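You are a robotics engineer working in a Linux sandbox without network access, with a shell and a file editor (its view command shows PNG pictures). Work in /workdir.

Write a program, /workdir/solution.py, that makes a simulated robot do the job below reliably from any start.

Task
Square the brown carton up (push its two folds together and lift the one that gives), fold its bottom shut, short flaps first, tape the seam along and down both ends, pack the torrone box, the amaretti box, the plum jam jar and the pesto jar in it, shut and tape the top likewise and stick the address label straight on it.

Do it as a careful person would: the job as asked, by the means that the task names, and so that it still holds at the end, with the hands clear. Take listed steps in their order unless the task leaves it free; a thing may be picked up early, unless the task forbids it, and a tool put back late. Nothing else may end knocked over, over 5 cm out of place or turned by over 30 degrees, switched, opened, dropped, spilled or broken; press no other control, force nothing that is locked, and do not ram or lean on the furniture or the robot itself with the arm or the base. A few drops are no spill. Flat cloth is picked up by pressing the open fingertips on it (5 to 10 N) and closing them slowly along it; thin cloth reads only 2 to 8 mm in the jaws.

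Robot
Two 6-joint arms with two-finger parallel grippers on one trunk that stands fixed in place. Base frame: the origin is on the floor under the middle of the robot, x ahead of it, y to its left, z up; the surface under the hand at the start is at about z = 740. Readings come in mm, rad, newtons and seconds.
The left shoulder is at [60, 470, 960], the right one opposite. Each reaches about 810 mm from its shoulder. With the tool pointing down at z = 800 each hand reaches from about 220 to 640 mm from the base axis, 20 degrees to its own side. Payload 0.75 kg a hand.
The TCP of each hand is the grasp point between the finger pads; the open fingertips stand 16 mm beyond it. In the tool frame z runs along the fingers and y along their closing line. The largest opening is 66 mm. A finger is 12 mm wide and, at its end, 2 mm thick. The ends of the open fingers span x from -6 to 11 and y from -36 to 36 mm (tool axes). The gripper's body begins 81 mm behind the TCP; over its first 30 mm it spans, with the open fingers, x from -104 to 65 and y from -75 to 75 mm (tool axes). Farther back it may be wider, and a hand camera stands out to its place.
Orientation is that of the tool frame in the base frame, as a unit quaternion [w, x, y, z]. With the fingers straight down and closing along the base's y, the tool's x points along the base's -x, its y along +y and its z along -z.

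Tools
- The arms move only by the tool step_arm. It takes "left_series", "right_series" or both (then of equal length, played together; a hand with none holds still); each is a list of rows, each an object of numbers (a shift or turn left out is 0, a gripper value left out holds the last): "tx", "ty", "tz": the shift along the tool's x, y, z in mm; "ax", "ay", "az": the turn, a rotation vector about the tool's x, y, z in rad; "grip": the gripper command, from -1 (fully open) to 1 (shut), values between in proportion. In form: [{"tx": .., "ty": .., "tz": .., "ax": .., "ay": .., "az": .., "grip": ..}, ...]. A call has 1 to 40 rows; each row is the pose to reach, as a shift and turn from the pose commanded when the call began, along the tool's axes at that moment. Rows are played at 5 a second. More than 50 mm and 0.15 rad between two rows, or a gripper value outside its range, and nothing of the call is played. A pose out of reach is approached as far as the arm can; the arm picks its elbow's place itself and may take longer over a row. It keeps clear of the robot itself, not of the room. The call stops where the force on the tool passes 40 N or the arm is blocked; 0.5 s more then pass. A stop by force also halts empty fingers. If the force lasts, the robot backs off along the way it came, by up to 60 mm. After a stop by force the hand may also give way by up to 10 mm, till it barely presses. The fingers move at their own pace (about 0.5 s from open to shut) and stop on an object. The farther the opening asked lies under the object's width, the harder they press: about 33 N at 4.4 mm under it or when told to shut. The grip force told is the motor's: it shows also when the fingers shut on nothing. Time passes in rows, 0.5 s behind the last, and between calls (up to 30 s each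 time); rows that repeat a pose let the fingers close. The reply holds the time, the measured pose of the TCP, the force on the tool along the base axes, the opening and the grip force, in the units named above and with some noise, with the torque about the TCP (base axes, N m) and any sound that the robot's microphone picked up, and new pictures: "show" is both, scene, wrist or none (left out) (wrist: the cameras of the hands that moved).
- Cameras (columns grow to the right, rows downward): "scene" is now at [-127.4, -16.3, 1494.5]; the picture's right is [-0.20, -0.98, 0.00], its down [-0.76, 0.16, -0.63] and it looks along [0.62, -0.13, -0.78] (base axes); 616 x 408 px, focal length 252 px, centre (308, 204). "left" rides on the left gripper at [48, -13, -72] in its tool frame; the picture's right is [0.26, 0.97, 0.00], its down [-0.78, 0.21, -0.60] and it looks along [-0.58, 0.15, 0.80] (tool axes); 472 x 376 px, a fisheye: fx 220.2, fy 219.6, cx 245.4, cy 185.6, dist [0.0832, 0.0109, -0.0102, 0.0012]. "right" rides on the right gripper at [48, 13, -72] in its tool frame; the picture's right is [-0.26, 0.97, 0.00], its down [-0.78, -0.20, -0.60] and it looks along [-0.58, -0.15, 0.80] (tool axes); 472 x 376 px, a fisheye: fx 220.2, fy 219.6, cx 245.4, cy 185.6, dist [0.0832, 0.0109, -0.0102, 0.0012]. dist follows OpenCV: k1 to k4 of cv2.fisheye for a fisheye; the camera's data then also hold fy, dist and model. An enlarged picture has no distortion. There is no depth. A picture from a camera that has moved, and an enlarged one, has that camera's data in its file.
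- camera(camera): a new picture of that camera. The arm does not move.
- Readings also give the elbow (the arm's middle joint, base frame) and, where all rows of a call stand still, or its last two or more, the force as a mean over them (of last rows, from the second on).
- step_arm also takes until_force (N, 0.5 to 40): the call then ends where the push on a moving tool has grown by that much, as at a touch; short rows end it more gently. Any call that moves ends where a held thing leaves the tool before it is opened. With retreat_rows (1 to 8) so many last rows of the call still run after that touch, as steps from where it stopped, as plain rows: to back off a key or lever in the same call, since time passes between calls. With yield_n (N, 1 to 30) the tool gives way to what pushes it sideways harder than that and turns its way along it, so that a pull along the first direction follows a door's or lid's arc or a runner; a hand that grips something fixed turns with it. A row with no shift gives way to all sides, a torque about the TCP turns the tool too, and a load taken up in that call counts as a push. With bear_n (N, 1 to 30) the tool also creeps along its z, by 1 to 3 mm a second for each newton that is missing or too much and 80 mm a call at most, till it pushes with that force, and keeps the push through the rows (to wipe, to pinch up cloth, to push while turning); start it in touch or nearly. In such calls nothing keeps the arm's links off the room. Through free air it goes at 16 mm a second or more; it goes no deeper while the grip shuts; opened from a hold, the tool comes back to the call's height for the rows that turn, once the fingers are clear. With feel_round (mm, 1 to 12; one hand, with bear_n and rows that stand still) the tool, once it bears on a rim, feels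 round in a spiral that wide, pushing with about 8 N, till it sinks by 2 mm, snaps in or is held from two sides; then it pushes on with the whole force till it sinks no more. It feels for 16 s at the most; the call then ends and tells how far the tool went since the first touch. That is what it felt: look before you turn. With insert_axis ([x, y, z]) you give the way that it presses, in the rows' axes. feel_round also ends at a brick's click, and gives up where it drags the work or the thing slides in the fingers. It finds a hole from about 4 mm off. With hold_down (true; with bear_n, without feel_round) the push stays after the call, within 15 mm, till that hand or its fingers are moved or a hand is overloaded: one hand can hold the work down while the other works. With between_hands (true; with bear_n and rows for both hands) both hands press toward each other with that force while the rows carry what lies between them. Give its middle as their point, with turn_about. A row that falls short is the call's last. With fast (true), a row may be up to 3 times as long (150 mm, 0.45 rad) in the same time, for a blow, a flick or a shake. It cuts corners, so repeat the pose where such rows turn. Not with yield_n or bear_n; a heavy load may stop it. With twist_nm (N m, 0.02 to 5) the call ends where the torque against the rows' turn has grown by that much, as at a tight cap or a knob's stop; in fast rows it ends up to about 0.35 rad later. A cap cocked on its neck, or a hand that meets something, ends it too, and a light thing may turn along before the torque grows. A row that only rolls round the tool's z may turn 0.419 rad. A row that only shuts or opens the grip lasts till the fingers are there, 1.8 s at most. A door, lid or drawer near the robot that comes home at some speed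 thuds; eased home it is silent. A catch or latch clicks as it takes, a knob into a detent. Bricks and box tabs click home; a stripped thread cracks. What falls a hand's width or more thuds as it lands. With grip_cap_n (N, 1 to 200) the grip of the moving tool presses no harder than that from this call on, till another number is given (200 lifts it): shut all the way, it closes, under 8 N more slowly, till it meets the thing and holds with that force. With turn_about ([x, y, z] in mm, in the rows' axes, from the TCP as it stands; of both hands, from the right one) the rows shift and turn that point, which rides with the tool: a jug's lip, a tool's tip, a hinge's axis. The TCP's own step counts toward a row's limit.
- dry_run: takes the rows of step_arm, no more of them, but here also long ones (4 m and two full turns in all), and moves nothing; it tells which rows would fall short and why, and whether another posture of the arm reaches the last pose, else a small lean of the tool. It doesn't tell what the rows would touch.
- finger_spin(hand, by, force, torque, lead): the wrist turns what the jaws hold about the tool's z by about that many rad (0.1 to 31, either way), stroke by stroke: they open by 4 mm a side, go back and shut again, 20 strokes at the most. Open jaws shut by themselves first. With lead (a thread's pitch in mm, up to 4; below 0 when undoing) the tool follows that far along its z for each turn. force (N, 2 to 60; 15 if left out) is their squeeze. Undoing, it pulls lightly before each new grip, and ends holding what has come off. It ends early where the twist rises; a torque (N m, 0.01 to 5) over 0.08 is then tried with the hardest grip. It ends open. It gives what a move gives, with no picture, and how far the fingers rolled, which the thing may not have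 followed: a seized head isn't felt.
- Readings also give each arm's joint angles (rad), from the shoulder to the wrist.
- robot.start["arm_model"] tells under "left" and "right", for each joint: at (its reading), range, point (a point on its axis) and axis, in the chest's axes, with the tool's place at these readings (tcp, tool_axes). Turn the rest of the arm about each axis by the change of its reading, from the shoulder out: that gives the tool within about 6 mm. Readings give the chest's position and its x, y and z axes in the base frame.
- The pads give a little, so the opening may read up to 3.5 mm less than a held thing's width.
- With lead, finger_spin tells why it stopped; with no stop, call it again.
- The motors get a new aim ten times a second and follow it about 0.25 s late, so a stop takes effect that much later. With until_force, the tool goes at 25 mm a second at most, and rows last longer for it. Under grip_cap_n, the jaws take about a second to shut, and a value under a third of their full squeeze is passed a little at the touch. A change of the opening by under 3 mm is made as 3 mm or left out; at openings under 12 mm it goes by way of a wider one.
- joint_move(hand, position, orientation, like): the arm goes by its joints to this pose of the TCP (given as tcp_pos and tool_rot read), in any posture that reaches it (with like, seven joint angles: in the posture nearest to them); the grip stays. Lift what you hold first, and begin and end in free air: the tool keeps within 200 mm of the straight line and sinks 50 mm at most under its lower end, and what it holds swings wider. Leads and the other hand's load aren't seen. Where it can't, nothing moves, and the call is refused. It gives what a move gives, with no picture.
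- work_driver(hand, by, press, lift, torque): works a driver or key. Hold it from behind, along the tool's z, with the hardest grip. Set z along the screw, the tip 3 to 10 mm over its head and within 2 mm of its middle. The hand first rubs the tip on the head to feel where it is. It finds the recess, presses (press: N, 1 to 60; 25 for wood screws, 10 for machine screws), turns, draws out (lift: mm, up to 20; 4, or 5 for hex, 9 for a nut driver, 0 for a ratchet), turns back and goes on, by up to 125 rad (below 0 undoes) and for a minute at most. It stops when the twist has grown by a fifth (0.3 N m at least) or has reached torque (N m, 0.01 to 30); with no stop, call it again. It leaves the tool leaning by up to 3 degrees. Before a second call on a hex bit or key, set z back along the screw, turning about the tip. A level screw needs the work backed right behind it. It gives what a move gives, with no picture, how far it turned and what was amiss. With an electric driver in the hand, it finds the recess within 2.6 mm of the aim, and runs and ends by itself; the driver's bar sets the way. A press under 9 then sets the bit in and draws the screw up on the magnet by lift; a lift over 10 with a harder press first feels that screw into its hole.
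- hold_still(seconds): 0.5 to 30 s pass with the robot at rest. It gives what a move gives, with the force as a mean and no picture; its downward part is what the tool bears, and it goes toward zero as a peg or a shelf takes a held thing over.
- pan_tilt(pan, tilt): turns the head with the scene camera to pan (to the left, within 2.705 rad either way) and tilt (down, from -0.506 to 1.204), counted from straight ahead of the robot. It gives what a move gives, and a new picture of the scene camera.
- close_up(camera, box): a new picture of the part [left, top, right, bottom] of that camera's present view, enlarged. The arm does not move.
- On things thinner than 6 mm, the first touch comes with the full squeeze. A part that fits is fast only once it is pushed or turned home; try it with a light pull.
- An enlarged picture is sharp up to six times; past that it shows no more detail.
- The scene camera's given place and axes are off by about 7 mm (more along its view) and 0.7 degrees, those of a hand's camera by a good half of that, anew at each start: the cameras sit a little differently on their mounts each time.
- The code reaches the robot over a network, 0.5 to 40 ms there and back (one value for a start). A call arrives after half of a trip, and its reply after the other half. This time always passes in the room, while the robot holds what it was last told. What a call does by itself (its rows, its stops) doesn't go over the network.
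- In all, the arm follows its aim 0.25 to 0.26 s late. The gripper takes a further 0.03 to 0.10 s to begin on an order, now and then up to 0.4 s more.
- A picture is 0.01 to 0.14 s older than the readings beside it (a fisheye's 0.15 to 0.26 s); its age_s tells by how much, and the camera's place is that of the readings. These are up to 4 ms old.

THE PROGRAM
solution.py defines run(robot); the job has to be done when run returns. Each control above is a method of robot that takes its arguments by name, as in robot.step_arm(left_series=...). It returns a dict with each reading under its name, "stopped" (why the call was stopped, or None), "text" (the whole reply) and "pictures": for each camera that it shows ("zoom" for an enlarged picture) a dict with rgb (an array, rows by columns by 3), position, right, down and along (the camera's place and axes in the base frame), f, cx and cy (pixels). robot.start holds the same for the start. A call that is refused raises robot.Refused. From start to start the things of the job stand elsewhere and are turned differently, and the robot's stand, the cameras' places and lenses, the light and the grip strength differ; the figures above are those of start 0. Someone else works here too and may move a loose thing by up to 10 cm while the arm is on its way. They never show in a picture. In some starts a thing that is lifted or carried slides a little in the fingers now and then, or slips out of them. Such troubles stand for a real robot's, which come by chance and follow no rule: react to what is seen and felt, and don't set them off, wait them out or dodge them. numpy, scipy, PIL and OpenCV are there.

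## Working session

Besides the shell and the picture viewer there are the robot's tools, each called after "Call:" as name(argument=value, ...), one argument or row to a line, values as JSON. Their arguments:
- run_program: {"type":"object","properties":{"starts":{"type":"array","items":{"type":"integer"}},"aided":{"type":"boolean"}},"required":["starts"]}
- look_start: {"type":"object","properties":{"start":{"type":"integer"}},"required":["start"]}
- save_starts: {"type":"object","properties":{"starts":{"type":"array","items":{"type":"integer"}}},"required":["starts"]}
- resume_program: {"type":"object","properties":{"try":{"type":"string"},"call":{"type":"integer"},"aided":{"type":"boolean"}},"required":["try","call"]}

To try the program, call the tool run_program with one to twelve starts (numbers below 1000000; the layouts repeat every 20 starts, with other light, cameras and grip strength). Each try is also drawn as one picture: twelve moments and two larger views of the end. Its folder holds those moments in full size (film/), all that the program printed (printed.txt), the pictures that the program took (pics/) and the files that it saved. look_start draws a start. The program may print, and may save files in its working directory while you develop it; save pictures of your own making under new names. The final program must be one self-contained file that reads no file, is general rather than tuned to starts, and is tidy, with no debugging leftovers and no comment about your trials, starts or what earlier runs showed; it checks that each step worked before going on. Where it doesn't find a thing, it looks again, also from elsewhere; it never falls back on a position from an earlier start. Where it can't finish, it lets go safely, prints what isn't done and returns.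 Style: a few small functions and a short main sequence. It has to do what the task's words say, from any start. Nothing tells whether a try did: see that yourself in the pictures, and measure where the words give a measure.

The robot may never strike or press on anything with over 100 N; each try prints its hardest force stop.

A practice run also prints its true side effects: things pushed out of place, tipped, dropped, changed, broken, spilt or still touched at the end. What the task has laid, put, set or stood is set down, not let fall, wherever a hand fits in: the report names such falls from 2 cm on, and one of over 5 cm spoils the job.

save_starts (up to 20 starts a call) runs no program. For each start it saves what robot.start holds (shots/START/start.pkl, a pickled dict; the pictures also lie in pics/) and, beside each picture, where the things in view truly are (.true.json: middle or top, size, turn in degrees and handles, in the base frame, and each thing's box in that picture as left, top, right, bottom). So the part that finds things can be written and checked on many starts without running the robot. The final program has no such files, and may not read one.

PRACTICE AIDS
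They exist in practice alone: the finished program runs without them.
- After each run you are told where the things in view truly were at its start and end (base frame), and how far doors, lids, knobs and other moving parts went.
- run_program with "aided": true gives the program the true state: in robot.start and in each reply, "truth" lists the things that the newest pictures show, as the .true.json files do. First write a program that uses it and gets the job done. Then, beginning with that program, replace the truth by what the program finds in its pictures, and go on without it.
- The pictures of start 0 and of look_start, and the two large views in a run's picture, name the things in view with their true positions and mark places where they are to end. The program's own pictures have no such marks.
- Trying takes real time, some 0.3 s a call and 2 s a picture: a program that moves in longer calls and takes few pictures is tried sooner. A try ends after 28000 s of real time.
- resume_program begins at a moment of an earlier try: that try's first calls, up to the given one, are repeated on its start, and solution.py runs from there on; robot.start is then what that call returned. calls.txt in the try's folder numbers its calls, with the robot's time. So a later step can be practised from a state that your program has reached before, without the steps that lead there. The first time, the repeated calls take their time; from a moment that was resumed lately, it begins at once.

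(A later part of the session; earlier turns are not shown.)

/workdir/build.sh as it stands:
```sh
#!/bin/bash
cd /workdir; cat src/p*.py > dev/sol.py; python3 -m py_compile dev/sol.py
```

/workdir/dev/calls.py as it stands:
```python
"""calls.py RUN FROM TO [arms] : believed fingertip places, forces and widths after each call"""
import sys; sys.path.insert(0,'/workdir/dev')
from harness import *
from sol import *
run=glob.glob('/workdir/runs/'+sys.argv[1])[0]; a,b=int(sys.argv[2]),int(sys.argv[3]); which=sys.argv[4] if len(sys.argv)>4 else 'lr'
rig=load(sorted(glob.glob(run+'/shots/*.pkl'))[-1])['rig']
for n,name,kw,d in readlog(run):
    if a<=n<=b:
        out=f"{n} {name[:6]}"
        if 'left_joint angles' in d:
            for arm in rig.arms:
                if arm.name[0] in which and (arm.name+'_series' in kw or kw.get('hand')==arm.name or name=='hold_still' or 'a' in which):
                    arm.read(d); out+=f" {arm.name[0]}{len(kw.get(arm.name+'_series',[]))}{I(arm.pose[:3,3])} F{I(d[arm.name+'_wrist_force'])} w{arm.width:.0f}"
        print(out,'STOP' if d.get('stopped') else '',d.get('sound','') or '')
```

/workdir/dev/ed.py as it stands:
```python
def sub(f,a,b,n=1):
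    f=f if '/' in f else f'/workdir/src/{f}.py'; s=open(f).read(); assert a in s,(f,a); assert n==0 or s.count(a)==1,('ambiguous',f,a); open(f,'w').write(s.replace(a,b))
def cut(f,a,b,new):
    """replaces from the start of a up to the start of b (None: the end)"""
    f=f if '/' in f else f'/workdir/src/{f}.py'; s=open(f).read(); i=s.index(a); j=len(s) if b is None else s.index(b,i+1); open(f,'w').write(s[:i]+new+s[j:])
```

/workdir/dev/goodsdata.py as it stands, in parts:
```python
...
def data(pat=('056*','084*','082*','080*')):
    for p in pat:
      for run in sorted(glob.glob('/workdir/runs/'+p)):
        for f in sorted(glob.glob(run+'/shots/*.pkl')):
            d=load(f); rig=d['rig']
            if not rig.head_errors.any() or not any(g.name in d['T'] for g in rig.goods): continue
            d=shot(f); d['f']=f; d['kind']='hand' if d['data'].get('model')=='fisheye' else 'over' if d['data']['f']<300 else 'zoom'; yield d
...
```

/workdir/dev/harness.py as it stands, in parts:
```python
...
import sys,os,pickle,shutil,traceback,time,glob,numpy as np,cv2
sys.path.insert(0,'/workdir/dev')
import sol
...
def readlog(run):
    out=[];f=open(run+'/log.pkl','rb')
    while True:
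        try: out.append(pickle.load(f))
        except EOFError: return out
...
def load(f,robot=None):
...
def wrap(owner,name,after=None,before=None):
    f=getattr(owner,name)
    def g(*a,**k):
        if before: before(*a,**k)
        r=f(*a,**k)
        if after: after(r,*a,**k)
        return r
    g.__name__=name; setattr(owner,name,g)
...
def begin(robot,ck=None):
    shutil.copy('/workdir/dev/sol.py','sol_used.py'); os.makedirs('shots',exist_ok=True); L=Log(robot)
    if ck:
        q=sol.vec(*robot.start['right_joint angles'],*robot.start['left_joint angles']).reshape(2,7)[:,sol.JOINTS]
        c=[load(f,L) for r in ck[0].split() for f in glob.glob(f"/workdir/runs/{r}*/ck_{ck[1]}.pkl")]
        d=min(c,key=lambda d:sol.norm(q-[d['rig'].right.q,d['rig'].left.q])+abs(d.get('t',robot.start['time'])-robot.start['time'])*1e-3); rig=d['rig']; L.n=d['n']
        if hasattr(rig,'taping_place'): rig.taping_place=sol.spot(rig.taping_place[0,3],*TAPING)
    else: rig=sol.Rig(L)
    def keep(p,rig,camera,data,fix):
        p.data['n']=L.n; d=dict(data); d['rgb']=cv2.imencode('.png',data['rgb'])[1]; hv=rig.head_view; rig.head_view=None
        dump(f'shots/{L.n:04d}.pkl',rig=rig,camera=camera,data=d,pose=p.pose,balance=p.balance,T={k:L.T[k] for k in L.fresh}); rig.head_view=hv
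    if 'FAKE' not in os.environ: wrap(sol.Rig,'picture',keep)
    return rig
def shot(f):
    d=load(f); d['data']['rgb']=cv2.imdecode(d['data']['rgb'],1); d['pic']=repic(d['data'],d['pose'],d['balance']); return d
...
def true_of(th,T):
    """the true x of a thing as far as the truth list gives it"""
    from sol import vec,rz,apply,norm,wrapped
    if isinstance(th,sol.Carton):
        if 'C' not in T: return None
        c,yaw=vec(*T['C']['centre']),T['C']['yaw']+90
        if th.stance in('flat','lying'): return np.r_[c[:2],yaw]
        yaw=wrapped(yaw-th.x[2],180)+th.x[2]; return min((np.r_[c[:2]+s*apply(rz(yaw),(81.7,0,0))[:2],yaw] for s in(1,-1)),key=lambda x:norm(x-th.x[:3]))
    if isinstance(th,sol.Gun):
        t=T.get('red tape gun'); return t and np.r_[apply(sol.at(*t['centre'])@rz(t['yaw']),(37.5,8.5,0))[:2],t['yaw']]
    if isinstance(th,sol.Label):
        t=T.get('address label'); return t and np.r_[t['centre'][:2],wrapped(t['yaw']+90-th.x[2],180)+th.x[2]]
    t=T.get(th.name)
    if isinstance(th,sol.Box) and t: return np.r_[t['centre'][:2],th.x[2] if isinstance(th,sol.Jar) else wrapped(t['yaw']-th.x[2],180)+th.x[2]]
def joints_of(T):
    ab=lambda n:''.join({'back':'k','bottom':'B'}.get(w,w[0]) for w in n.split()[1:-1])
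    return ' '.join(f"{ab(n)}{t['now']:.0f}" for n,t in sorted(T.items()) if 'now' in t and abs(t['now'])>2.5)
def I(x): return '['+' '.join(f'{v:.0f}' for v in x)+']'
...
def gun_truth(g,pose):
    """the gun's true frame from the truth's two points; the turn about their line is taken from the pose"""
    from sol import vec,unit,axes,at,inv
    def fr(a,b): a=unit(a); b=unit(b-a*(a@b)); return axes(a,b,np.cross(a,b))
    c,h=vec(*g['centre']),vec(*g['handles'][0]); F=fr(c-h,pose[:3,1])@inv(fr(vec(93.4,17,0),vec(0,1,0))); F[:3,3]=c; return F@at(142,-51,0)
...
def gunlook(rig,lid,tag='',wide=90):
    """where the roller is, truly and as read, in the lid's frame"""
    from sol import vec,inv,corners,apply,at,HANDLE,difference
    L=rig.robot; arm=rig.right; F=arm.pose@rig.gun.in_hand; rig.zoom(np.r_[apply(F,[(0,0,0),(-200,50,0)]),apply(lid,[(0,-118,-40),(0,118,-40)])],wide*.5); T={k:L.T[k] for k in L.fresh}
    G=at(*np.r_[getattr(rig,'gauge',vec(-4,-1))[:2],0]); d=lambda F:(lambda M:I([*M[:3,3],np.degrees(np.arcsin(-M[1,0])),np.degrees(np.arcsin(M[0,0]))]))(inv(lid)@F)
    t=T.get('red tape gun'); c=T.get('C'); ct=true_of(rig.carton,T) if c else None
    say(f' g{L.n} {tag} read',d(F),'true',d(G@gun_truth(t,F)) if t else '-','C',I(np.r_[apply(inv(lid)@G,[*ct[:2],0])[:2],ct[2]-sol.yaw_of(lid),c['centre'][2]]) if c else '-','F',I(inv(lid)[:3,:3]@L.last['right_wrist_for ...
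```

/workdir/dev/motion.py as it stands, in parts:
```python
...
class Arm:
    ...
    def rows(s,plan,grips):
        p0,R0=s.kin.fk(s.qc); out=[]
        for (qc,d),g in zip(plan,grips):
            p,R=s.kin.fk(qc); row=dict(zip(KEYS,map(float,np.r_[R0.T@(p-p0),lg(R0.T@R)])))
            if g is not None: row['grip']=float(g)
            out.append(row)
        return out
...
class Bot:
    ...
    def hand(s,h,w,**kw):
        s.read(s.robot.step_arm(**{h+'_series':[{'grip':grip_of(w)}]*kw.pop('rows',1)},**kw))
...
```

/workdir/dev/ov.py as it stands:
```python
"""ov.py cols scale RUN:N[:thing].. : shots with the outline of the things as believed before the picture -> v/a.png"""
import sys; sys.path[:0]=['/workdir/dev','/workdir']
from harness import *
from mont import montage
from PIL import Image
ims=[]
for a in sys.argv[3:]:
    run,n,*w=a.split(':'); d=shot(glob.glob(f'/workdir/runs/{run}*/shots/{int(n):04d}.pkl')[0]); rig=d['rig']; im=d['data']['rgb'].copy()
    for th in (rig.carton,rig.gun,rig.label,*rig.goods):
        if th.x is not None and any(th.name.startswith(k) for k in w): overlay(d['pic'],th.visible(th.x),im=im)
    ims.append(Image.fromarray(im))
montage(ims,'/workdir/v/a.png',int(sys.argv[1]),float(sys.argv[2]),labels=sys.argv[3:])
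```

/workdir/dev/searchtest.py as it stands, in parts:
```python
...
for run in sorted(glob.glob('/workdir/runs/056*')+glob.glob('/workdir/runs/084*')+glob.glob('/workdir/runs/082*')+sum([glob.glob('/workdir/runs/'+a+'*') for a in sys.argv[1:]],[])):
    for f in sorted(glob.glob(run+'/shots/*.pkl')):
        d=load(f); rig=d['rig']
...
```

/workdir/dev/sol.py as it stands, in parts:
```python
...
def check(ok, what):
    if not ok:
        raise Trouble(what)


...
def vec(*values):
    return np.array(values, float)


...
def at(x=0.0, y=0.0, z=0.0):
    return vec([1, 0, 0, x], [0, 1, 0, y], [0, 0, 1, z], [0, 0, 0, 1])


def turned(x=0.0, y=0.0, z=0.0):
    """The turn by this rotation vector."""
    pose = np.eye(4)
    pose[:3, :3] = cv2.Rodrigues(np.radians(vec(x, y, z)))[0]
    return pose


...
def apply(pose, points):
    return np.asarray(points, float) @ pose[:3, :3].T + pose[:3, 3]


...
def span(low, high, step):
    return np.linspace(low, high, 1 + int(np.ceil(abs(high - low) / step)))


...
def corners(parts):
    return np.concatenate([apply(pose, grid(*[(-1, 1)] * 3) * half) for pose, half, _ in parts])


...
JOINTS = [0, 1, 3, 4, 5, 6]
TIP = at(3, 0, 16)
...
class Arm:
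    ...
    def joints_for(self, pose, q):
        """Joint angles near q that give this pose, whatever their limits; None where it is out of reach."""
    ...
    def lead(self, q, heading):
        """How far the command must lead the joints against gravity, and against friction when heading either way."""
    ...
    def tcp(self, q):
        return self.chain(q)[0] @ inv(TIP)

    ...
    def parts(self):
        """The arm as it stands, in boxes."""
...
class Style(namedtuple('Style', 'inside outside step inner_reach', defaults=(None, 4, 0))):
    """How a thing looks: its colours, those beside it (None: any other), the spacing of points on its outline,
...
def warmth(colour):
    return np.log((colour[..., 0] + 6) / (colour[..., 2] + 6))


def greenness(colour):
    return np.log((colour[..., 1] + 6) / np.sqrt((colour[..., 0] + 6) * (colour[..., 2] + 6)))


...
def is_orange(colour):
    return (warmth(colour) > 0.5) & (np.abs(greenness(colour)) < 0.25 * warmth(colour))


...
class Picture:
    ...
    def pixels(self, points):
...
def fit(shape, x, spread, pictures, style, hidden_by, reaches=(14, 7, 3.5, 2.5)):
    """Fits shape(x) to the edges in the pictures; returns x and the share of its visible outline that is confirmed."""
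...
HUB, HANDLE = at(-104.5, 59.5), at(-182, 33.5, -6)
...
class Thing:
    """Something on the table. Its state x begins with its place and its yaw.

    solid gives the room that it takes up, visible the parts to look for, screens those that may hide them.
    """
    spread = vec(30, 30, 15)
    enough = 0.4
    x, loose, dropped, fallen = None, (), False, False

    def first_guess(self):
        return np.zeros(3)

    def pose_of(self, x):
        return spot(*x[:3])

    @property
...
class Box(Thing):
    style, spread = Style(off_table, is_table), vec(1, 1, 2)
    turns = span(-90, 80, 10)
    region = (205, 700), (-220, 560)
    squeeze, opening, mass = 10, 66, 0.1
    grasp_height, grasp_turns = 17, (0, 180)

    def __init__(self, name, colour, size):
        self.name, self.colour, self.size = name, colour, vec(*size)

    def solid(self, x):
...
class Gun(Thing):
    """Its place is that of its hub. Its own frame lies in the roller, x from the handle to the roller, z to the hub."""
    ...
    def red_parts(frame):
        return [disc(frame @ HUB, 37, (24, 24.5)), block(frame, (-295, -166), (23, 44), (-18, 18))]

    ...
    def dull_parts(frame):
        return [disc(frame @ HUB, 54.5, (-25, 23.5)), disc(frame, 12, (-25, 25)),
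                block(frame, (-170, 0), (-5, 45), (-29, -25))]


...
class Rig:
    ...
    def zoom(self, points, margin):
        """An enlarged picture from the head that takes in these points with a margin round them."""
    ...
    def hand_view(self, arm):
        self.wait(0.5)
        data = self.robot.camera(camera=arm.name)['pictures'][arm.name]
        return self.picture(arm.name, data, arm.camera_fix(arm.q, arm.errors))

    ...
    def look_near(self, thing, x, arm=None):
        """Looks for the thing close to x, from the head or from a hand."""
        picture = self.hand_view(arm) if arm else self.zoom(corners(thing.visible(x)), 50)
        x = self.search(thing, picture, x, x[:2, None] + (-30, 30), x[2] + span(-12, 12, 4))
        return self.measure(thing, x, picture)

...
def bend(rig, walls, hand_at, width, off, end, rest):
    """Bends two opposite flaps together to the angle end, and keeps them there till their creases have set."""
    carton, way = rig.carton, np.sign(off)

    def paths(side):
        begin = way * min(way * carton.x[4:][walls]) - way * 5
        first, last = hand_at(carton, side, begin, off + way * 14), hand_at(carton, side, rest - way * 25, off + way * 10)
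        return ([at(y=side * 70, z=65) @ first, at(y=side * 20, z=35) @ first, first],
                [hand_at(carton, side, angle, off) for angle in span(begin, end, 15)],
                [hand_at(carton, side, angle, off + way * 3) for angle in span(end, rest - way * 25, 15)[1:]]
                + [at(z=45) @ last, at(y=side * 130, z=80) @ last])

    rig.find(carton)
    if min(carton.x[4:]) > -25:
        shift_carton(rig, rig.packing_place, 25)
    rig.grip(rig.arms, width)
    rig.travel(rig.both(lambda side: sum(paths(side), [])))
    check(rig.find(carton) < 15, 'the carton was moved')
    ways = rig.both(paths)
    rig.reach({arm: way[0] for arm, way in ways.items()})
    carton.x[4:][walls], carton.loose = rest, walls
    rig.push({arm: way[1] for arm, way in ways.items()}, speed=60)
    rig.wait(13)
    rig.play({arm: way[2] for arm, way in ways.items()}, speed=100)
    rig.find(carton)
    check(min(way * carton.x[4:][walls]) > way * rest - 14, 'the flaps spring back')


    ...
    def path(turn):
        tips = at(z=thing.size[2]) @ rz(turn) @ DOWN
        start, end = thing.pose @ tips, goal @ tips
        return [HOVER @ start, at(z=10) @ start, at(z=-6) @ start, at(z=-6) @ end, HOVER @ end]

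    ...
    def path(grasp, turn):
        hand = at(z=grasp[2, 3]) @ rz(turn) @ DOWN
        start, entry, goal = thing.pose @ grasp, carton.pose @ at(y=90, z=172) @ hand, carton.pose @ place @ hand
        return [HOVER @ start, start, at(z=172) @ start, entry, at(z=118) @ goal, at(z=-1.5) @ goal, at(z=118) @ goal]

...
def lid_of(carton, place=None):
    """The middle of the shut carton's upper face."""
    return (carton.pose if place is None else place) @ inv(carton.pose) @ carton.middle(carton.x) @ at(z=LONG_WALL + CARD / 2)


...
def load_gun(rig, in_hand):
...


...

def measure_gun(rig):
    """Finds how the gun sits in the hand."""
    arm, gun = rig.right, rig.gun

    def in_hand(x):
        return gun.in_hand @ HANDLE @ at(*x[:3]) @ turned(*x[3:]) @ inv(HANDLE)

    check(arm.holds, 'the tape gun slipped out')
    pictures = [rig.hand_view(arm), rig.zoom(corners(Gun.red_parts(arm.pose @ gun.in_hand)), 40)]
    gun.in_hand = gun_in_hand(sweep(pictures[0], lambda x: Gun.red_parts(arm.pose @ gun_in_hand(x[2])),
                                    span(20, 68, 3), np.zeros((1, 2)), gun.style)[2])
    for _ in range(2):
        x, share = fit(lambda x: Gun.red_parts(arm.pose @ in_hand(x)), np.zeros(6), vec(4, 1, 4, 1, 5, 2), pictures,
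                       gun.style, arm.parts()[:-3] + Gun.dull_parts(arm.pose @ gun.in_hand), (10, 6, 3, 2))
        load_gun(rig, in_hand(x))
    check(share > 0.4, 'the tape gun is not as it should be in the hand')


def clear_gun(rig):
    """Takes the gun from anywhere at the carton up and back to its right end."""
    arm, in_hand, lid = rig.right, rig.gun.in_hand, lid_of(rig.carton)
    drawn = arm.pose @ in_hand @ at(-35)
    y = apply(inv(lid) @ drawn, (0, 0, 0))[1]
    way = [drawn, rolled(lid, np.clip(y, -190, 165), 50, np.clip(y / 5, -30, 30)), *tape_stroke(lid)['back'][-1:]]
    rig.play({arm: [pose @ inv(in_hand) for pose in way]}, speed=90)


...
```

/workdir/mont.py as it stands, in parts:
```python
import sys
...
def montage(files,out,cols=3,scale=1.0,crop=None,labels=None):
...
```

View /workdir/v/a.png

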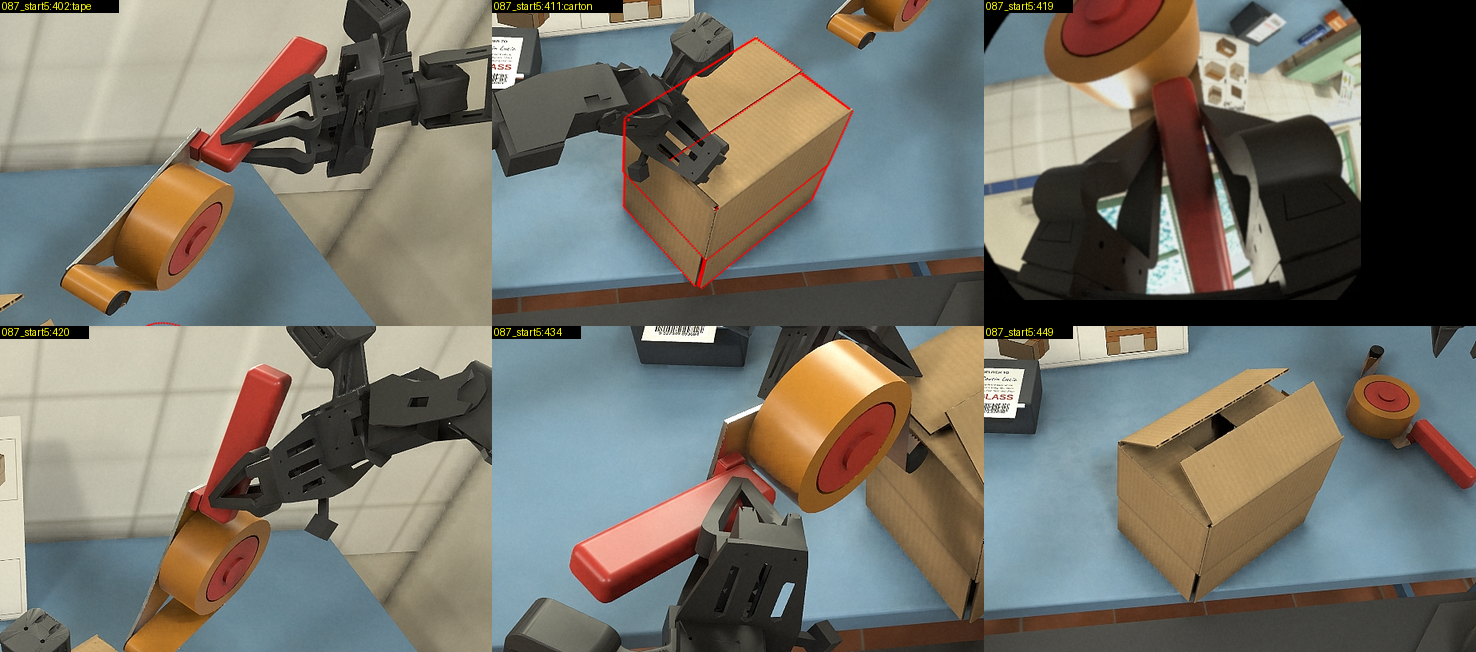

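```bash
cd /workdir; cat > dev/gunerr.py <<'E'
import sys; sys.path.insert(0,'/workdir/dev')
from harness import *
from sol import *
for run in sorted(glob.glob('/workdir/runs/'+sys.argv[1]+'*')):
    fs=sorted(glob.glob(run+'/shots/*.pkl')); log={n:(name,kw,d) for n,name,kw,d in readlog(run)}; out=[]; prev=None
    for f in fs:
        d=load(f); rig=d['rig']; n=int(f[-8:-4])
        if prev is not None:
            p,pn,t,lid,pose=prev; prev=None
            F=pose@rig.gun.in_hand; G=gun_truth(t,F); dd=lambda F:(lambda M:[*M[:3,3],np.degrees(np.arcsin(-M[1,0]))])(inv(lid)@F)
            Fz=[ (inv(lid)[:3,:3]@log[k][2]['right_wrist_force']) for k in (pn-2,pn+1) if 'right_wrist_force' in log[k][2]]
            out.append(f"  {pn} read{I(dd(F))} true-read{I(np.subtract(dd(G),dd(F)))} F"+' '.join(map(I,Fz)))
        if rig.right.held is rig.gun and d['camera']=='scene' and 'red tape gun' in d['T'] and rig.right.mass and d['data']['f']>300 and log[n-1][0]=='camera' and abs(apply(inv(lid_of(rig.carton))@rig.right.pose@rig.gun.in_hand,(0,0,0))[1])<160:
            prev=d,n,d['T']['red tape gun'],lid_of(rig.carton),rig.right.pose
    print(run[-11:],'gauge',I(getattr(rig,'gauge',[0]))); print('\n'.join(out))
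E
python3 dev/gunerr.py 087
```

```text
/087_start0 gauge [-3 -0 -0]
  404 read[2 -110 25 -2] true-read[4 0 -4 -1] F[-0 2 -3] [-4 -1 -4]
  418 read[-10 141 -6 65] true-read[12 -0 -5 -1] F[-4 -8 -5] [5 10 -3]
/087_start1 gauge [4 3 0]
  395 read[-5 -114 26 -1] true-read[-6 5 -0 -1] F[5 -5 -1] [3 -2 2]
  409 read[4 146 -11 65] true-read[-10 -2 -2 0] F[4 8 -6] [5 9 -4]
087_start10 gauge [2 5 0]
  423 read[1 -109 21 -2] true-read[-7 -1 -3 -1] F[6 -1 -0] [-2 -3 -2]
  437 read[-7 140 -5 66] true-read[-3 -2 -5 -1] F[-2 -4 -8] [3 10 -4]
  832 read[2 -111 26 -2] true-read[-8 1 -2 -1] F[5 -3 -4] [-5 -1 -2]
  846 read[-4 146 -8 64] true-read[-6 -4 -5 -1] F[5 15 -6] [5 10 -6]
087_start13 gauge [4 -3 -0]
  452 read[2 -107 25 -3] true-read[-0 6 -1 0] F[4 -1 -2] [-5 -2 -5]
  466 read[-7 143 -5 66] true-read[5 5 -4 -1] F[5 11 -6] [5 9 -3]
/087_start3 gauge [-2 -3 0]
  439 read[1 -118 26 1] true-read[4 6 -2 -1] F[2 -1 0] [-1 -1 -1]
  452 read[0 140 -9 65] true-read[1 3 -2 -1] F[-6 -12 -6] [4 9 -4]
  878 read[-1 -117 19 0] true-read[3 4 -2 -1] F[1 -1 -9] [-4 -2 -2]
  891 read[-1 146 -15 63] true-read[3 -0 3 1] F[4 11 -6] [5 10 -6]
/087_start4 gauge [-1 -0 -0]
  461 read[4 -113 25 -1] true-read[2 5 -1 -2] F[6 -3 -0] [-4 -2 -4]
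  472 read[-3 142 -9 65] true-read[2 0 -5 -1] F[-4 -12 -4] [5 9 -4]
/087_start5 gauge [-0 -1 0]
  420 read[-21 -107 27 -3] true-read[28 -7 -4 3] F[-0 0 -8] [1 -1 -1]
  434 read[20 137 4 68] true-read[3 2 -4 -1] F[5 11 -5] [6 12 -3]
/087_start7 gauge [-4 -0 -0]
  427 read[3 -108 24 -2] true-read[3 2 -3 -2] F[6 -1 -0] [1 -2 -1]
  441 read[-3 140 -7 65] true-read[2 -1 -2 -1] F[-6 -10 -5] [6 10 -3]
```

```bash
cd /workdir; cat > dev/guntest.py <<'E'
import sys; sys.path.insert(0,'/workdir/dev')
from harness import *
from sol import *
import sol
def cases(pats):
  for pat in pats:
    for run in sorted(glob.glob('/workdir/runs/'+pat+'*')):
        log={n:name for n,name,kw,d in readlog(run)}
        for f in sorted(glob.glob(run+'/shots/*.pkl')):
            n=int(f[-8:-4]); g=f'{run}/shots/{n-1:04d}.pkl'
            if log[n]!='close_up' or log[n-1]!='camera' or not os.path.exists(g): continue
            d=load(f); rig=d['rig']
            if rig.right.held is rig.gun and rig.right.mass and 'red tape gun' in d['T']: yield run[-11:],n,shot(g),shot(f)
if __name__=='__main__':
    E=[]; share=[0]; wrap(sol,'fit',lambda r,*a,**k:share.__setitem__(0,max(share[0],r[1])))
    for run,n,h,z in cases(sys.argv[1:]):
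        rig=z['rig']; rig.hand_view=lambda a:h['pic']; rig.zoom=lambda *a:z['pic']; share[0]=0; old=rig.gun.in_hand
        try: measure_gun(rig)
        except Trouble as e: print(run,n,e)
        F=rig.right.pose@rig.gun.in_hand; G=at(*getattr(rig,'gauge',vec(0,0))[:2])@gun_truth(z['T']['red tape gun'],F); e=apply(inv(F)@G,(0,0,0)); E.append(e)
        dr=lambda M:np.degrees(np.arcsin(M[2,0]))
        if np.abs(e).max()>8: print(run,n,'err',I(e),'share %.2f'%share[0],'droop %.0f->%.0f true %.0f'%(dr(old),dr(rig.gun.in_hand),dr(inv(rig.right.pose)@G)))
    E=np.array(E); print(len(E),np.median(E,0),np.percentile(np.abs(E),(50,90,100),0))
E
cd dev; python3 guntest.py 087 084 083 082
```

```text
/087_start0 418 err [1 -5 -9] share 0.81 droop 45->41 true 43
/087_start5 420 err [-1 7 -28] share 0.56 droop 41->32 true 43Traceback (most recent call last):
  File "/workdir/dev/guntest.py", line 16, in <module>
    for run,n,h,z in cases(sys.argv[1:]):
                     ~~~~~^^^^^^^^^^^^^^
  File "/workdir/dev/guntest.py", line 11, in cases
    if log[n]!='close_up' or log[n-1]!='camera' or not os.path.exists(g): continue
                             ~~~^^^^^
KeyError: 623
```

```bash
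cd /workdir; python3 - <<'E'
import sys; sys.path.insert(0,'dev')
from ed import *
cut('p9','def measure_gun(rig):','def clear_gun','''def measure_gun(rig):
    """Finds how the gun sits in the hand."""
    arm, gun = rig.right, rig.gun

    def nudged(in_hand, x):
        return in_hand @ HANDLE @ at(*x[:3]) @ turned(*x[3:]) @ inv(HANDLE)

    def fitted(in_hand):
        for _ in range(2):
            hidden_by = arm.parts()[:-3] + Gun.dull_parts(arm.pose @ in_hand)
            x, share = fit(lambda x: Gun.red_parts(arm.pose @ nudged(in_hand, x)), np.zeros(6), vec(4, 1, 4, 1, 5, 2),
                           pictures, gun.style, hidden_by, (10, 6, 3, 2))
            in_hand = nudged(in_hand, x)
        return share, in_hand

    check(arm.holds, 'the tape gun slipped out')
    pictures = [rig.hand_view(arm), rig.zoom(corners(Gun.red_parts(arm.pose @ gun.in_hand)), 40)]
    share, in_hand = max(map(fitted, [gun.in_hand, *map(gun_in_hand, span(26, 62, 9))]), key=lambda option: option[0])
    check(share > 0.45, 'the tape gun is not as it should be in the hand')
    load_gun(rig, in_hand)


''')
E
./build.sh; cd dev; sed -i "s/log\[n\]!='close_up' or log\[n-1\]!='camera'/log.get(n)!='close_up' or log.get(n-1)!='camera'/; s/if np.abs(e).max()>8:/if np.abs(e).max()>7 or share[0]<.62:/" guntest.py; time python3 guntest.py 087 084 083 082
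```

```text
64 [ 1.9 -2.7  1. ] [[1.9 2.8 1.6]
 [3.8 4.7 3.1]
 [4.7 6.7 5.9]]
real	0m39.908s
user	0m39.876s
sys	0m0.147s
```

```bash
cd /workdir; python3 dev/ov.py 3 0.8 087_start0:517:torr 087_start1:506:torr 087_start10:532:torr 087_start10:543:torr 087_start3:394:tape 087_start13:405:tape; python3 dev/calls.py 087_start1 520 528 l;  python3 dev/calls.py 087_start3 562 568 l; python3 dev/calls.py 087_start13 588 594 l
```

```text
520 step_a l1[579 458 791] F[9 0 -3] w66  
521 hold_s l0[579 458 793] F[11 0 -2] w66  
522 camera  
523 step_a l3[579 459 758] F[3 0 2] w66  
524 step_a l1[578 459 755] F[1 0 3] w44  
525 step_a l10[580 460 927] F[-0 -1 -6] w44  
526 step_a l32[364 -32 883] F[-6 11 -3] w44  
527 step_a l1[365 -35 882] F[-2 4 -1] w44  
528 step_a l1[364 -33 871] F[4 -8 -4] w44  
562 step_a l1[580 397 753] F[-12 2 2] w66  
563 step_a l1[582 398 755] F[-1 -1 -4] w66  
564 step_a l1[585 398 759] F[-1 0 -0] w44  
565 step_a l10[584 398 927] F[0 1 -5] w44  
566 step_a l22[345 -42 885] F[-5 10 -1] w44  
567 step_a l1[344 -46 890] F[-1 2 -1] w44  
568 step_a l1[340 -47 874] F[4 -6 -4] w44  
588 camera  
589 step_a l3[582 445 756] F[-0 1 2] w66  
590 step_a l1[583 445 755] F[3 1 2] w44  
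591 step_a l10[581 444 927] F[-1 0 -6] w44  
592 step_a l23[337 -44 882] F[-7 13 -2] w44  
593 step_a l1[339 -45 881] F[-5 9 -2] w44  
594 step_a l1[343 -42 871] F[4 -6 -4] w44  
```

View /workdir/v/a.png

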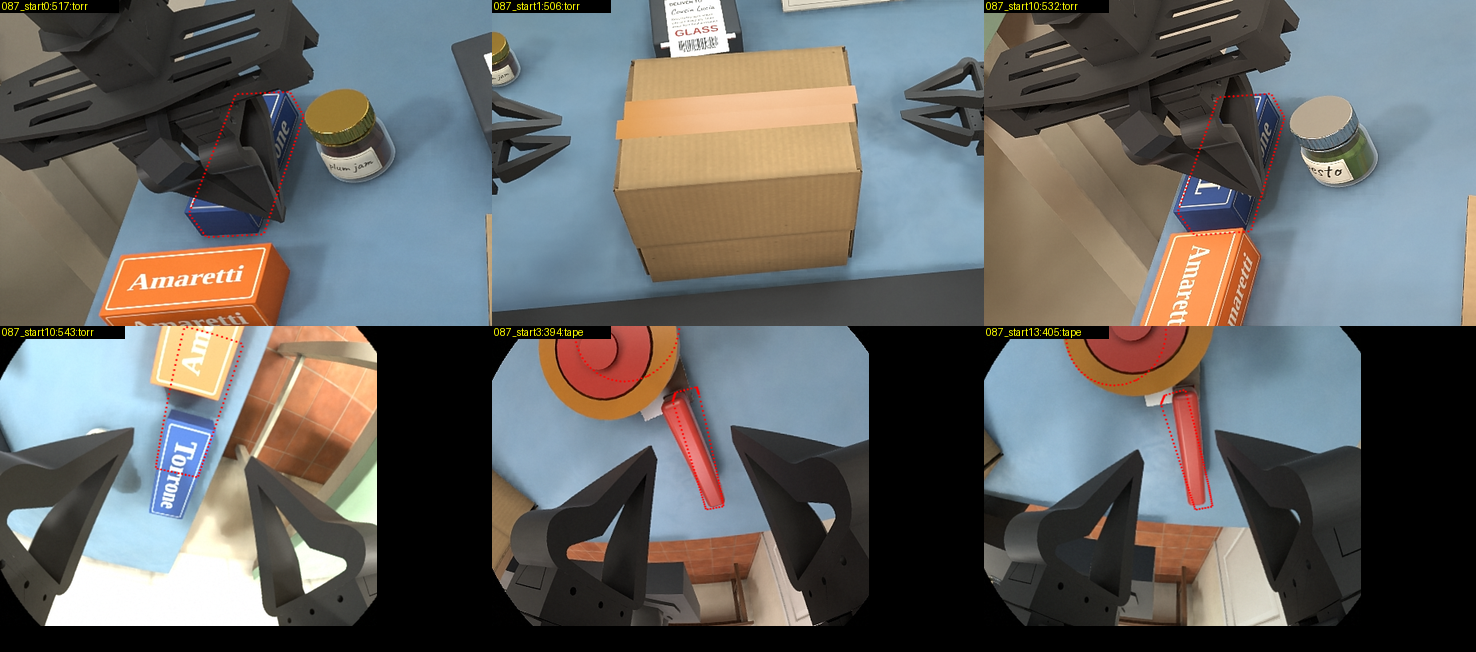

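```bash
cd /workdir; cat > dev/fric.py <<'E'
"""for single-row corrective moves: commanded and actual joint changes"""
import sys; sys.path.insert(0,'/workdir/dev')
from harness import *
from sol import *
np.set_printoptions(precision=0,suppress=True)
def moves(run):
    rig=load(sorted(glob.glob(run+'/shots/*.pkl'))[-1])['rig']; prev={}; last={}
    for n,name,kw,d in readlog(run):
        if 'left_joint angles' not in d: continue
        for a in rig.arms:
            q=vec(*d[a.name+'_joint angles'])[JOINTS]; rows=kw.get(a.name+'_series')
            if rows and 'tx' in rows[-1] and a.name in prev:
                r=rows[-1]; q0=prev[a.name]; T=a.tcp(q0)@at(r['tx'],r['ty'],r['tz'])@turned(*np.degrees([r['ax'],r['ay'],r['az']]))@TIP
                e=a.errors; a.errors=np.zeros(17); qc=a.joints_for(T,q); a.errors=e
                if qc is not None: yield n,a,len(rows),q0,qc-q0,q-q0
            prev[a.name]=q
if __name__=='__main__':
    for run,a,b in (('087_start1',526,528),('087_start3',566,568),('087_start13',592,594)):
        for n,arm,k,q0,c,m in moves('/workdir/runs/'+run):
            if a<n<=b: print(run,n,k,'q',np.degrees(q0),'cmd',c*1e3,'got',m*1e3,'band',(arm.lead(q0,1)-arm.lead(q0,-1))*1e3)
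E
python3 dev/fric.py
```

```text
087_start1 527 1 q [  58.   60.   21.    3.   99. -116.] cmd [ -3.  18. -32.   2.  11.   1.] got [   0.   65. -127.    0.   59.    5.] band [ 9. 32. 17.  6.  6. 15.]
087_start1 528 1 q [  58.   64.   14.    3.  102. -116.] cmd [ -3. -44.  90.   2. -46. -14.] got [  0. -11.  61.   0. -33.   0.] band [ 9. 32. 17.  6.  6. 15.]
087_start3 567 1 q [ 61.  62.  17.  -3. 101.  70.] cmd [  6. -29.  19.   6. -16. -15.] got [  2.  19. -56.   5.  21.  -9.] band [ 9. 32. 18.  6.  6. 15.]
087_start3 568 1 q [ 61.  63.  14.  -2. 102.  70.] cmd [  3. -26.  79.   1. -39.  15.] got [  7.  14.  26.   2. -22.   7.] band [ 9. 32. 18.  6.  6. 15.]
087_start13 593 1 q [62. 60. 23. -1. 98. 67.] cmd [ -9.  24. -48.  -2.  24.  -3.] got [   0.   52. -100.   -4.   53.    0.] band [ 9. 32. 18.  6.  6. 15.]
087_start13 594 1 q [ 62.  63.  17.  -1. 101.  67.] cmd [ -7. -31.  44.   3. -25.  -3.] got [ -9. -22.  77.   2. -49.   1.] band [ 9. 32. 18.  6.  6. 15.]
```

```bash
cd /workdir; cat > dev/after.py <<'E'
"""after.py RUN N.. : the carton and gun as believed after these pictures, and the truth"""
import sys; sys.path.insert(0,'/workdir/dev')
from harness import *
run=glob.glob('/workdir/runs/'+sys.argv[1])[0]; fs=sorted(glob.glob(run+'/shots/*.pkl')); ns=[int(f[-8:-4]) for f in fs]
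for n in map(int,sys.argv[3:]):
    i=max(k for k,m in enumerate(ns) if m<=n); d=load(fs[i]); e=load(fs[min(i+1,len(fs)-1)])
    pick=lambda rig:next(t for t in (rig.carton,rig.gun,rig.label,*rig.goods) if t.name.startswith(sys.argv[2]))
    th=pick(e['rig']); t=true_of(th,d['T']); print(ns[i],d['camera'],'before',I(pick(d['rig']).x),'after',I(th.x),'true',None if t is None else I(t),joints_of(d['T']) if sys.argv[2]=='carton' else '')
E
python3 dev/after.py 087_start3 carton 718 742 766 790;  python3 dev/after.py 087_start3 tape 388 394 402 410 830 836 844; python3 dev/after.py 087_start13 tape 399 405 413; python3 dev/after.py 087_start10 amar 156 161 164 172;  python3 dev/after.py 087_start4 torr 140 145 148 153 156 159 165; python3 dev/ov.py 3 0.8 087_start3:718:carton 087_start3:742:carton 087_start1:681:carton
```

```text
718 scene before [337 8 4 92 -59 96 -58 96] after [337 11 5 93 -59 81 -57 93] true [339 16 5] kt-62 k92 ft-61 lB90 lt87 l88 rB90 rt92 r88
742 scene before [337 11 5 93 -59 96 -57 96] after [336 14 5 93 -59 81 -57 92] true [338 19 5] kt-62 k92 ft-61 lB90 lt87 l88 rB90 rt92 r88
766 scene before [336 14 5 93 -59 96 -57 96] after [333 21 4 93 -59 81 -57 92] true [334 25 4] kt-62 k92 ft-61 lB90 lt87 l88 rB90 rt93 r88
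790 scene before [333 21 4 93 -59 96 -57 96] after [332 24 4 93 -59 92 -57 101] true [332 28 4] kt-62 k92 ft-61 lB90 lt88 l88 rB90 rt93 r88
388 scene before [521 -601 14] after [530 -619 7] true None 
394 right before [530 -619 7] after [520 -599 15] true [525 -596 15] 
402 scene before [520 -599 15] after [521 -600 13] true [525 -596 15] 
409 right before [520 -600 15] after [522 -599 15] true [525 -596 15] 
830 scene before [522 -599 15] after [522 -599 15] true None 
836 right before [543 -617 7] after [531 -595 15] true [536 -593 15] 
844 scene before [531 -595 15] after [531 -595 15] true [536 -593 15] 
399 scene before [489 -580 15] after [479 -565 22] true None 
405 right before [479 -565 22] after [488 -580 15] true [483 -577 15] 
413 scene before [488 -580 15] after [488 -581 14] true [483 -577 15] 
143 left before [430 265 -38] after [430 265 -38] true [430 256 -38] 
160 scene before [430 265 -38] after [430 265 -38] true [430 256 -38] 
164 left before [430 265 -38] after [448 248 -38] true [430 256 -38] 
171 scene before [448 248 -38] after [430 265 -38] true [430 256 -38] 
139 scene before [308 147 -89] after [308 147 -89] true [310 145 -89] 
143 left before [308 147 -89] after [310 142 -89] true [310 145 -89] 
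148 left before [310 142 -89] after [287 157 -88] true [287 203 -88] 
148 left before [310 142 -89] after [287 157 -88] true [287 203 -88] 
155 scene before [287 157 -88] after [285 187 -88] true [287 203 -88] 
159 left before [285 187 -88] after [286 204 -88] true [287 203 -88] 
159 left before [285 187 -88] after [286 204 -88] true [287 203 -88] 
```

View /workdir/v/a.png

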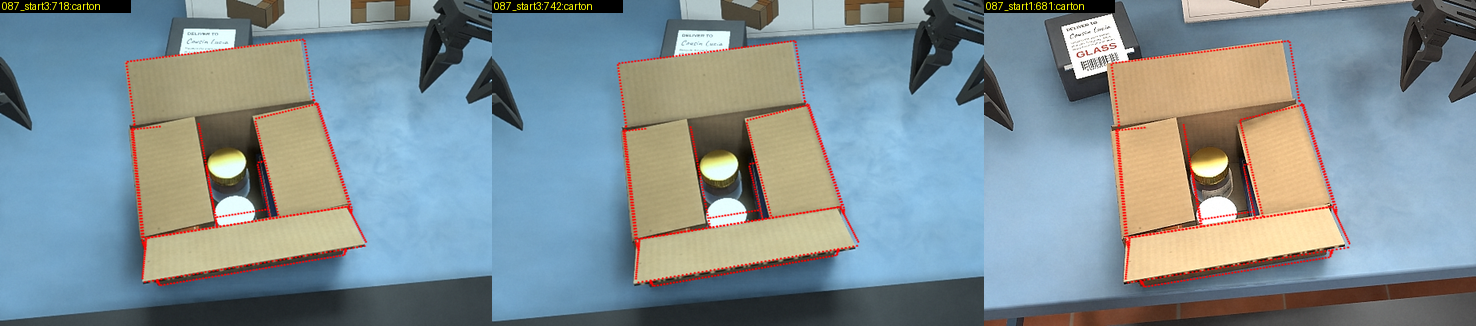

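```bash
cd /workdir; cat > dev/mask.py <<'E'
"""mask.py test cols scale RUN:N.. : pictures beside a colour test's mask"""
import sys; sys.path[:0]=['/workdir/dev','/workdir']
from harness import *
from sol import *
from mont import montage
from PIL import Image
ims=[]
for a in sys.argv[4:]:
    run,n,*t=a.split(':'); d=shot(glob.glob(f'/workdir/runs/{run}*/shots/{int(n):04d}.pkl')[0]); im=np.clip(d['pic'].image,0,255).astype(np.uint8)
    m=eval(t[0] if t else sys.argv[1])(d['pic'].image); ims+=[Image.fromarray(im),Image.fromarray((m*255).astype(np.uint8)).convert('RGB')]
montage(ims,'/workdir/v/a.png',int(sys.argv[2]),float(sys.argv[3]))
E
python3 dev/mask.py is_orange 4 0.7 087_start10:164 087_start10:543:is_blue 087_start4:148:is_blue 087_start4:155:is_blue
```

```text
(no output)
```

View /workdir/v/a.png

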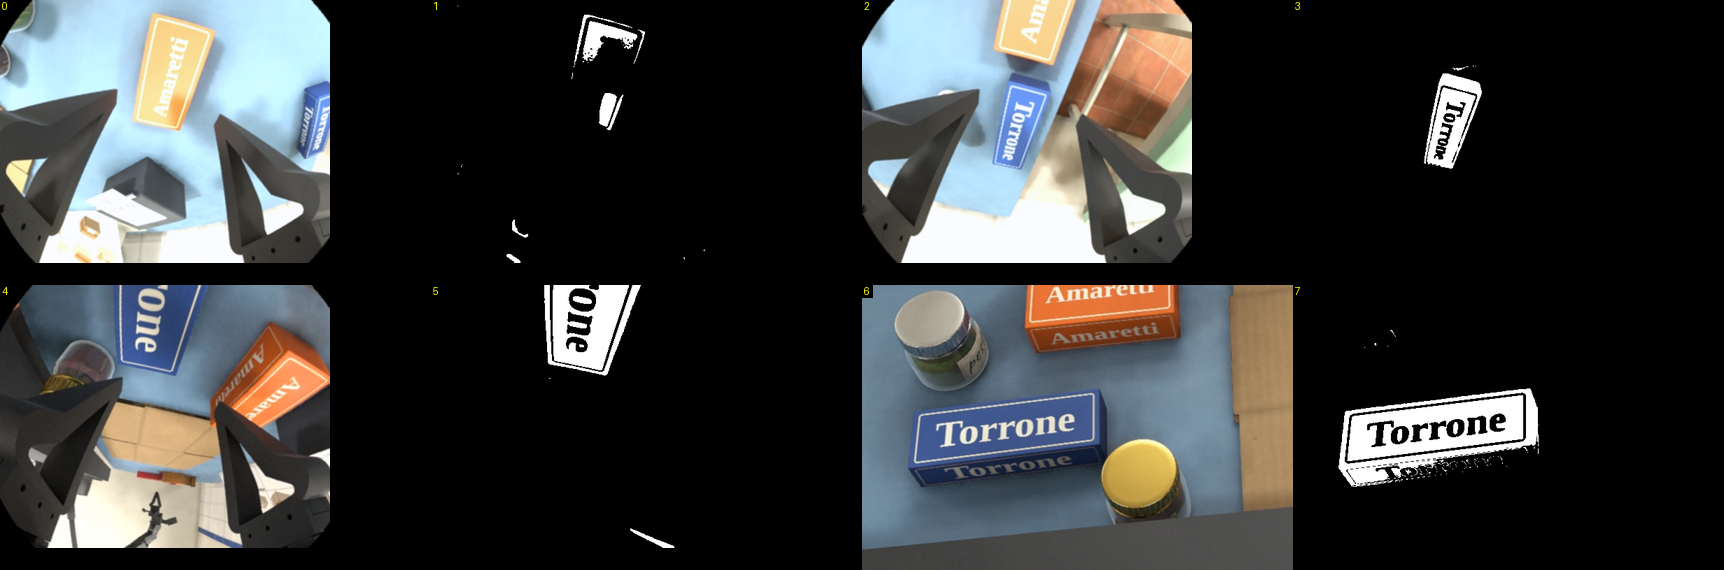

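```bash
cd /workdir; python3 - <<'E'
import sys; sys.path.insert(0,'dev')
from ed import *
sub('p3','''    return (warmth(colour) > 0.5) & (np.abs(greenness(colour)) < 0.25 * warmth(colour))
''','''    least = np.where(colour[..., 0] > 215, 0.27, 0.5)
    return (warmth(colour) > least) & (np.abs(greenness(colour)) < 0.25 * warmth(colour))
''')
sub('p5',"x[:2, None] + (-30, 30), x[2] + span(-12, 12, 4))","x[:2, None] + (-thing.stray, thing.stray), x[2] + span(-12, 12, 4))")
sub('p4','''    enough = 0.4
    x, loose''','''    stray, enough = 30, 0.4
    x, loose''')
sub('p4','''    style, spread = Style(off_table, is_table), vec(1, 1, 2)
''','''    style, spread, stray = Style(off_table, is_table), vec(1, 1, 2), 65
''')
sub('p7',"> way * rest - 14,","> way * rest - 22,")
E
./build.sh; cat > dev/goodstest.py <<'E'
from goodsdata import *
import sol
R={}; rng=np.random.default_rng(0); share=[0]; wrap(sol,'fit',lambda r,*a,**k:share.__setitem__(0,r[1]))
for d in data(tuple(a+'*' for a in sys.argv[1:])):
    rig=d['rig']; pic=d['pic']; run=d['f'].split('/')[3]
    if d['kind']=='over': continue
    for g in rig.goods:
        t=d['T'].get(g.name)
        if not t or g.x is None or abs(t['centre'][2]-740-g.size[2]/2)>2 or g.fallen: continue
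        tx=true_of(g,d['T']); p=np.r_[tx[:2],770]
        if norm(tx[:2]-g.x[:2])>20: continue
        if d['kind']=='zoom' and norm(pic.pixels(p)-(308,204))>40: continue
        if d['kind']=='hand' and norm(rig.left.pose[:2,3]-tx[:2])>25: continue
        x0=g.x.copy(); x=x0.copy(); x[:3]+=rng.uniform(-1,1,3)*(45,45,0 if isinstance(g,Jar) else 8); rig.hand_view=lambda a:pic; rig.zoom=lambda *a:pic; g.dropped=False
        ok=rig.look_near(g,x); e=g.x[:3]-tx if ok else None; g.x=x0
        R.setdefault(run,[]).append((g.name[:4],d['kind'],d['f'][-8:-4],e,share[0]))
A={};S={}
for run,v in R.items():
    m=np.median([e for *_,e,_ in v if e is not None],0)*(1,1,0)
    for name,kind,n,e,s in v:
        A.setdefault((name,kind),[]).append(99*np.ones(3) if e is None else np.abs(e-m))
        if e is None or np.abs(e-m).max()>7.5: print(run[:3]+'_'+run[9:],n,name,kind,'MISS' if e is None else I(e-m),'%.2f'%s,end='; ')
        else: S.setdefault((name,kind),[]).append(s*100)
print()
for k,v in sorted(A.items()): print(k,len(v),np.median(v,0),np.percentile(v,90,0),'share',I(np.percentile(S[k],(0,10,50))))
E
cd dev; python3 goodstest.py 087 084 082 080
```

```text
087_0 0517 torr zoom MISS 0.09; 087_1 0506 torr zoom MISS 0.32; 087_10 0191 amar hand MISS 0.16; 087_10 0532 torr zoom MISS 0.27; 087_13 0563 torr zoom MISS 0.00; 087_4 0479 plum hand MISS 0.00; 087_4 0571 torr zoom MISS 0.00; 087_5 0441 pest hand MISS 0.00; 087_7 0540 torr zoom MISS 0.30; 084_2 0559 pest zoom [73 -1 -0] 0.40; 084_8 0209 torr zoom [8 2 -1] 0.81; 082_19 0502 torr zoom MISS 0.16; 082_19 0579 pest hand [-8 0 0] 0.72; 080_6 0457 torr zoom MISS 0.20; 
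('amar', 'hand') 61 [0.7 0.5 0.2] [2.3 1.3 0.7] share [51 68 87]
('amar', 'zoom') 27 [1.4 1.6 0.2] [3.5 3.8 0.5] share [69 84 100]
('pest', 'hand') 50 [2.1 1.  0. ] [4.2 2.6 0. ] share [60 69 75]
('pest', 'zoom') 20 [2.2 1.6 0. ] [4.1 3.3 0. ] share [53 56 68]
('plum', 'hand') 56 [2.5 1.3 0. ] [3.8 2.6 0. ] share [50 67 79]
('plum', 'zoom') 22 [1.6 1.5 0. ] [4.  3.1 0. ] share [49 53 71]
('torr', 'hand') 76 [0.6 0.6 0.3] [2.1 1.8 0.6] share [57 76 98]
('torr', 'zoom') 42 [1.5 1.8 0.4] [99. 99. 99.] share [55 74 91]
```

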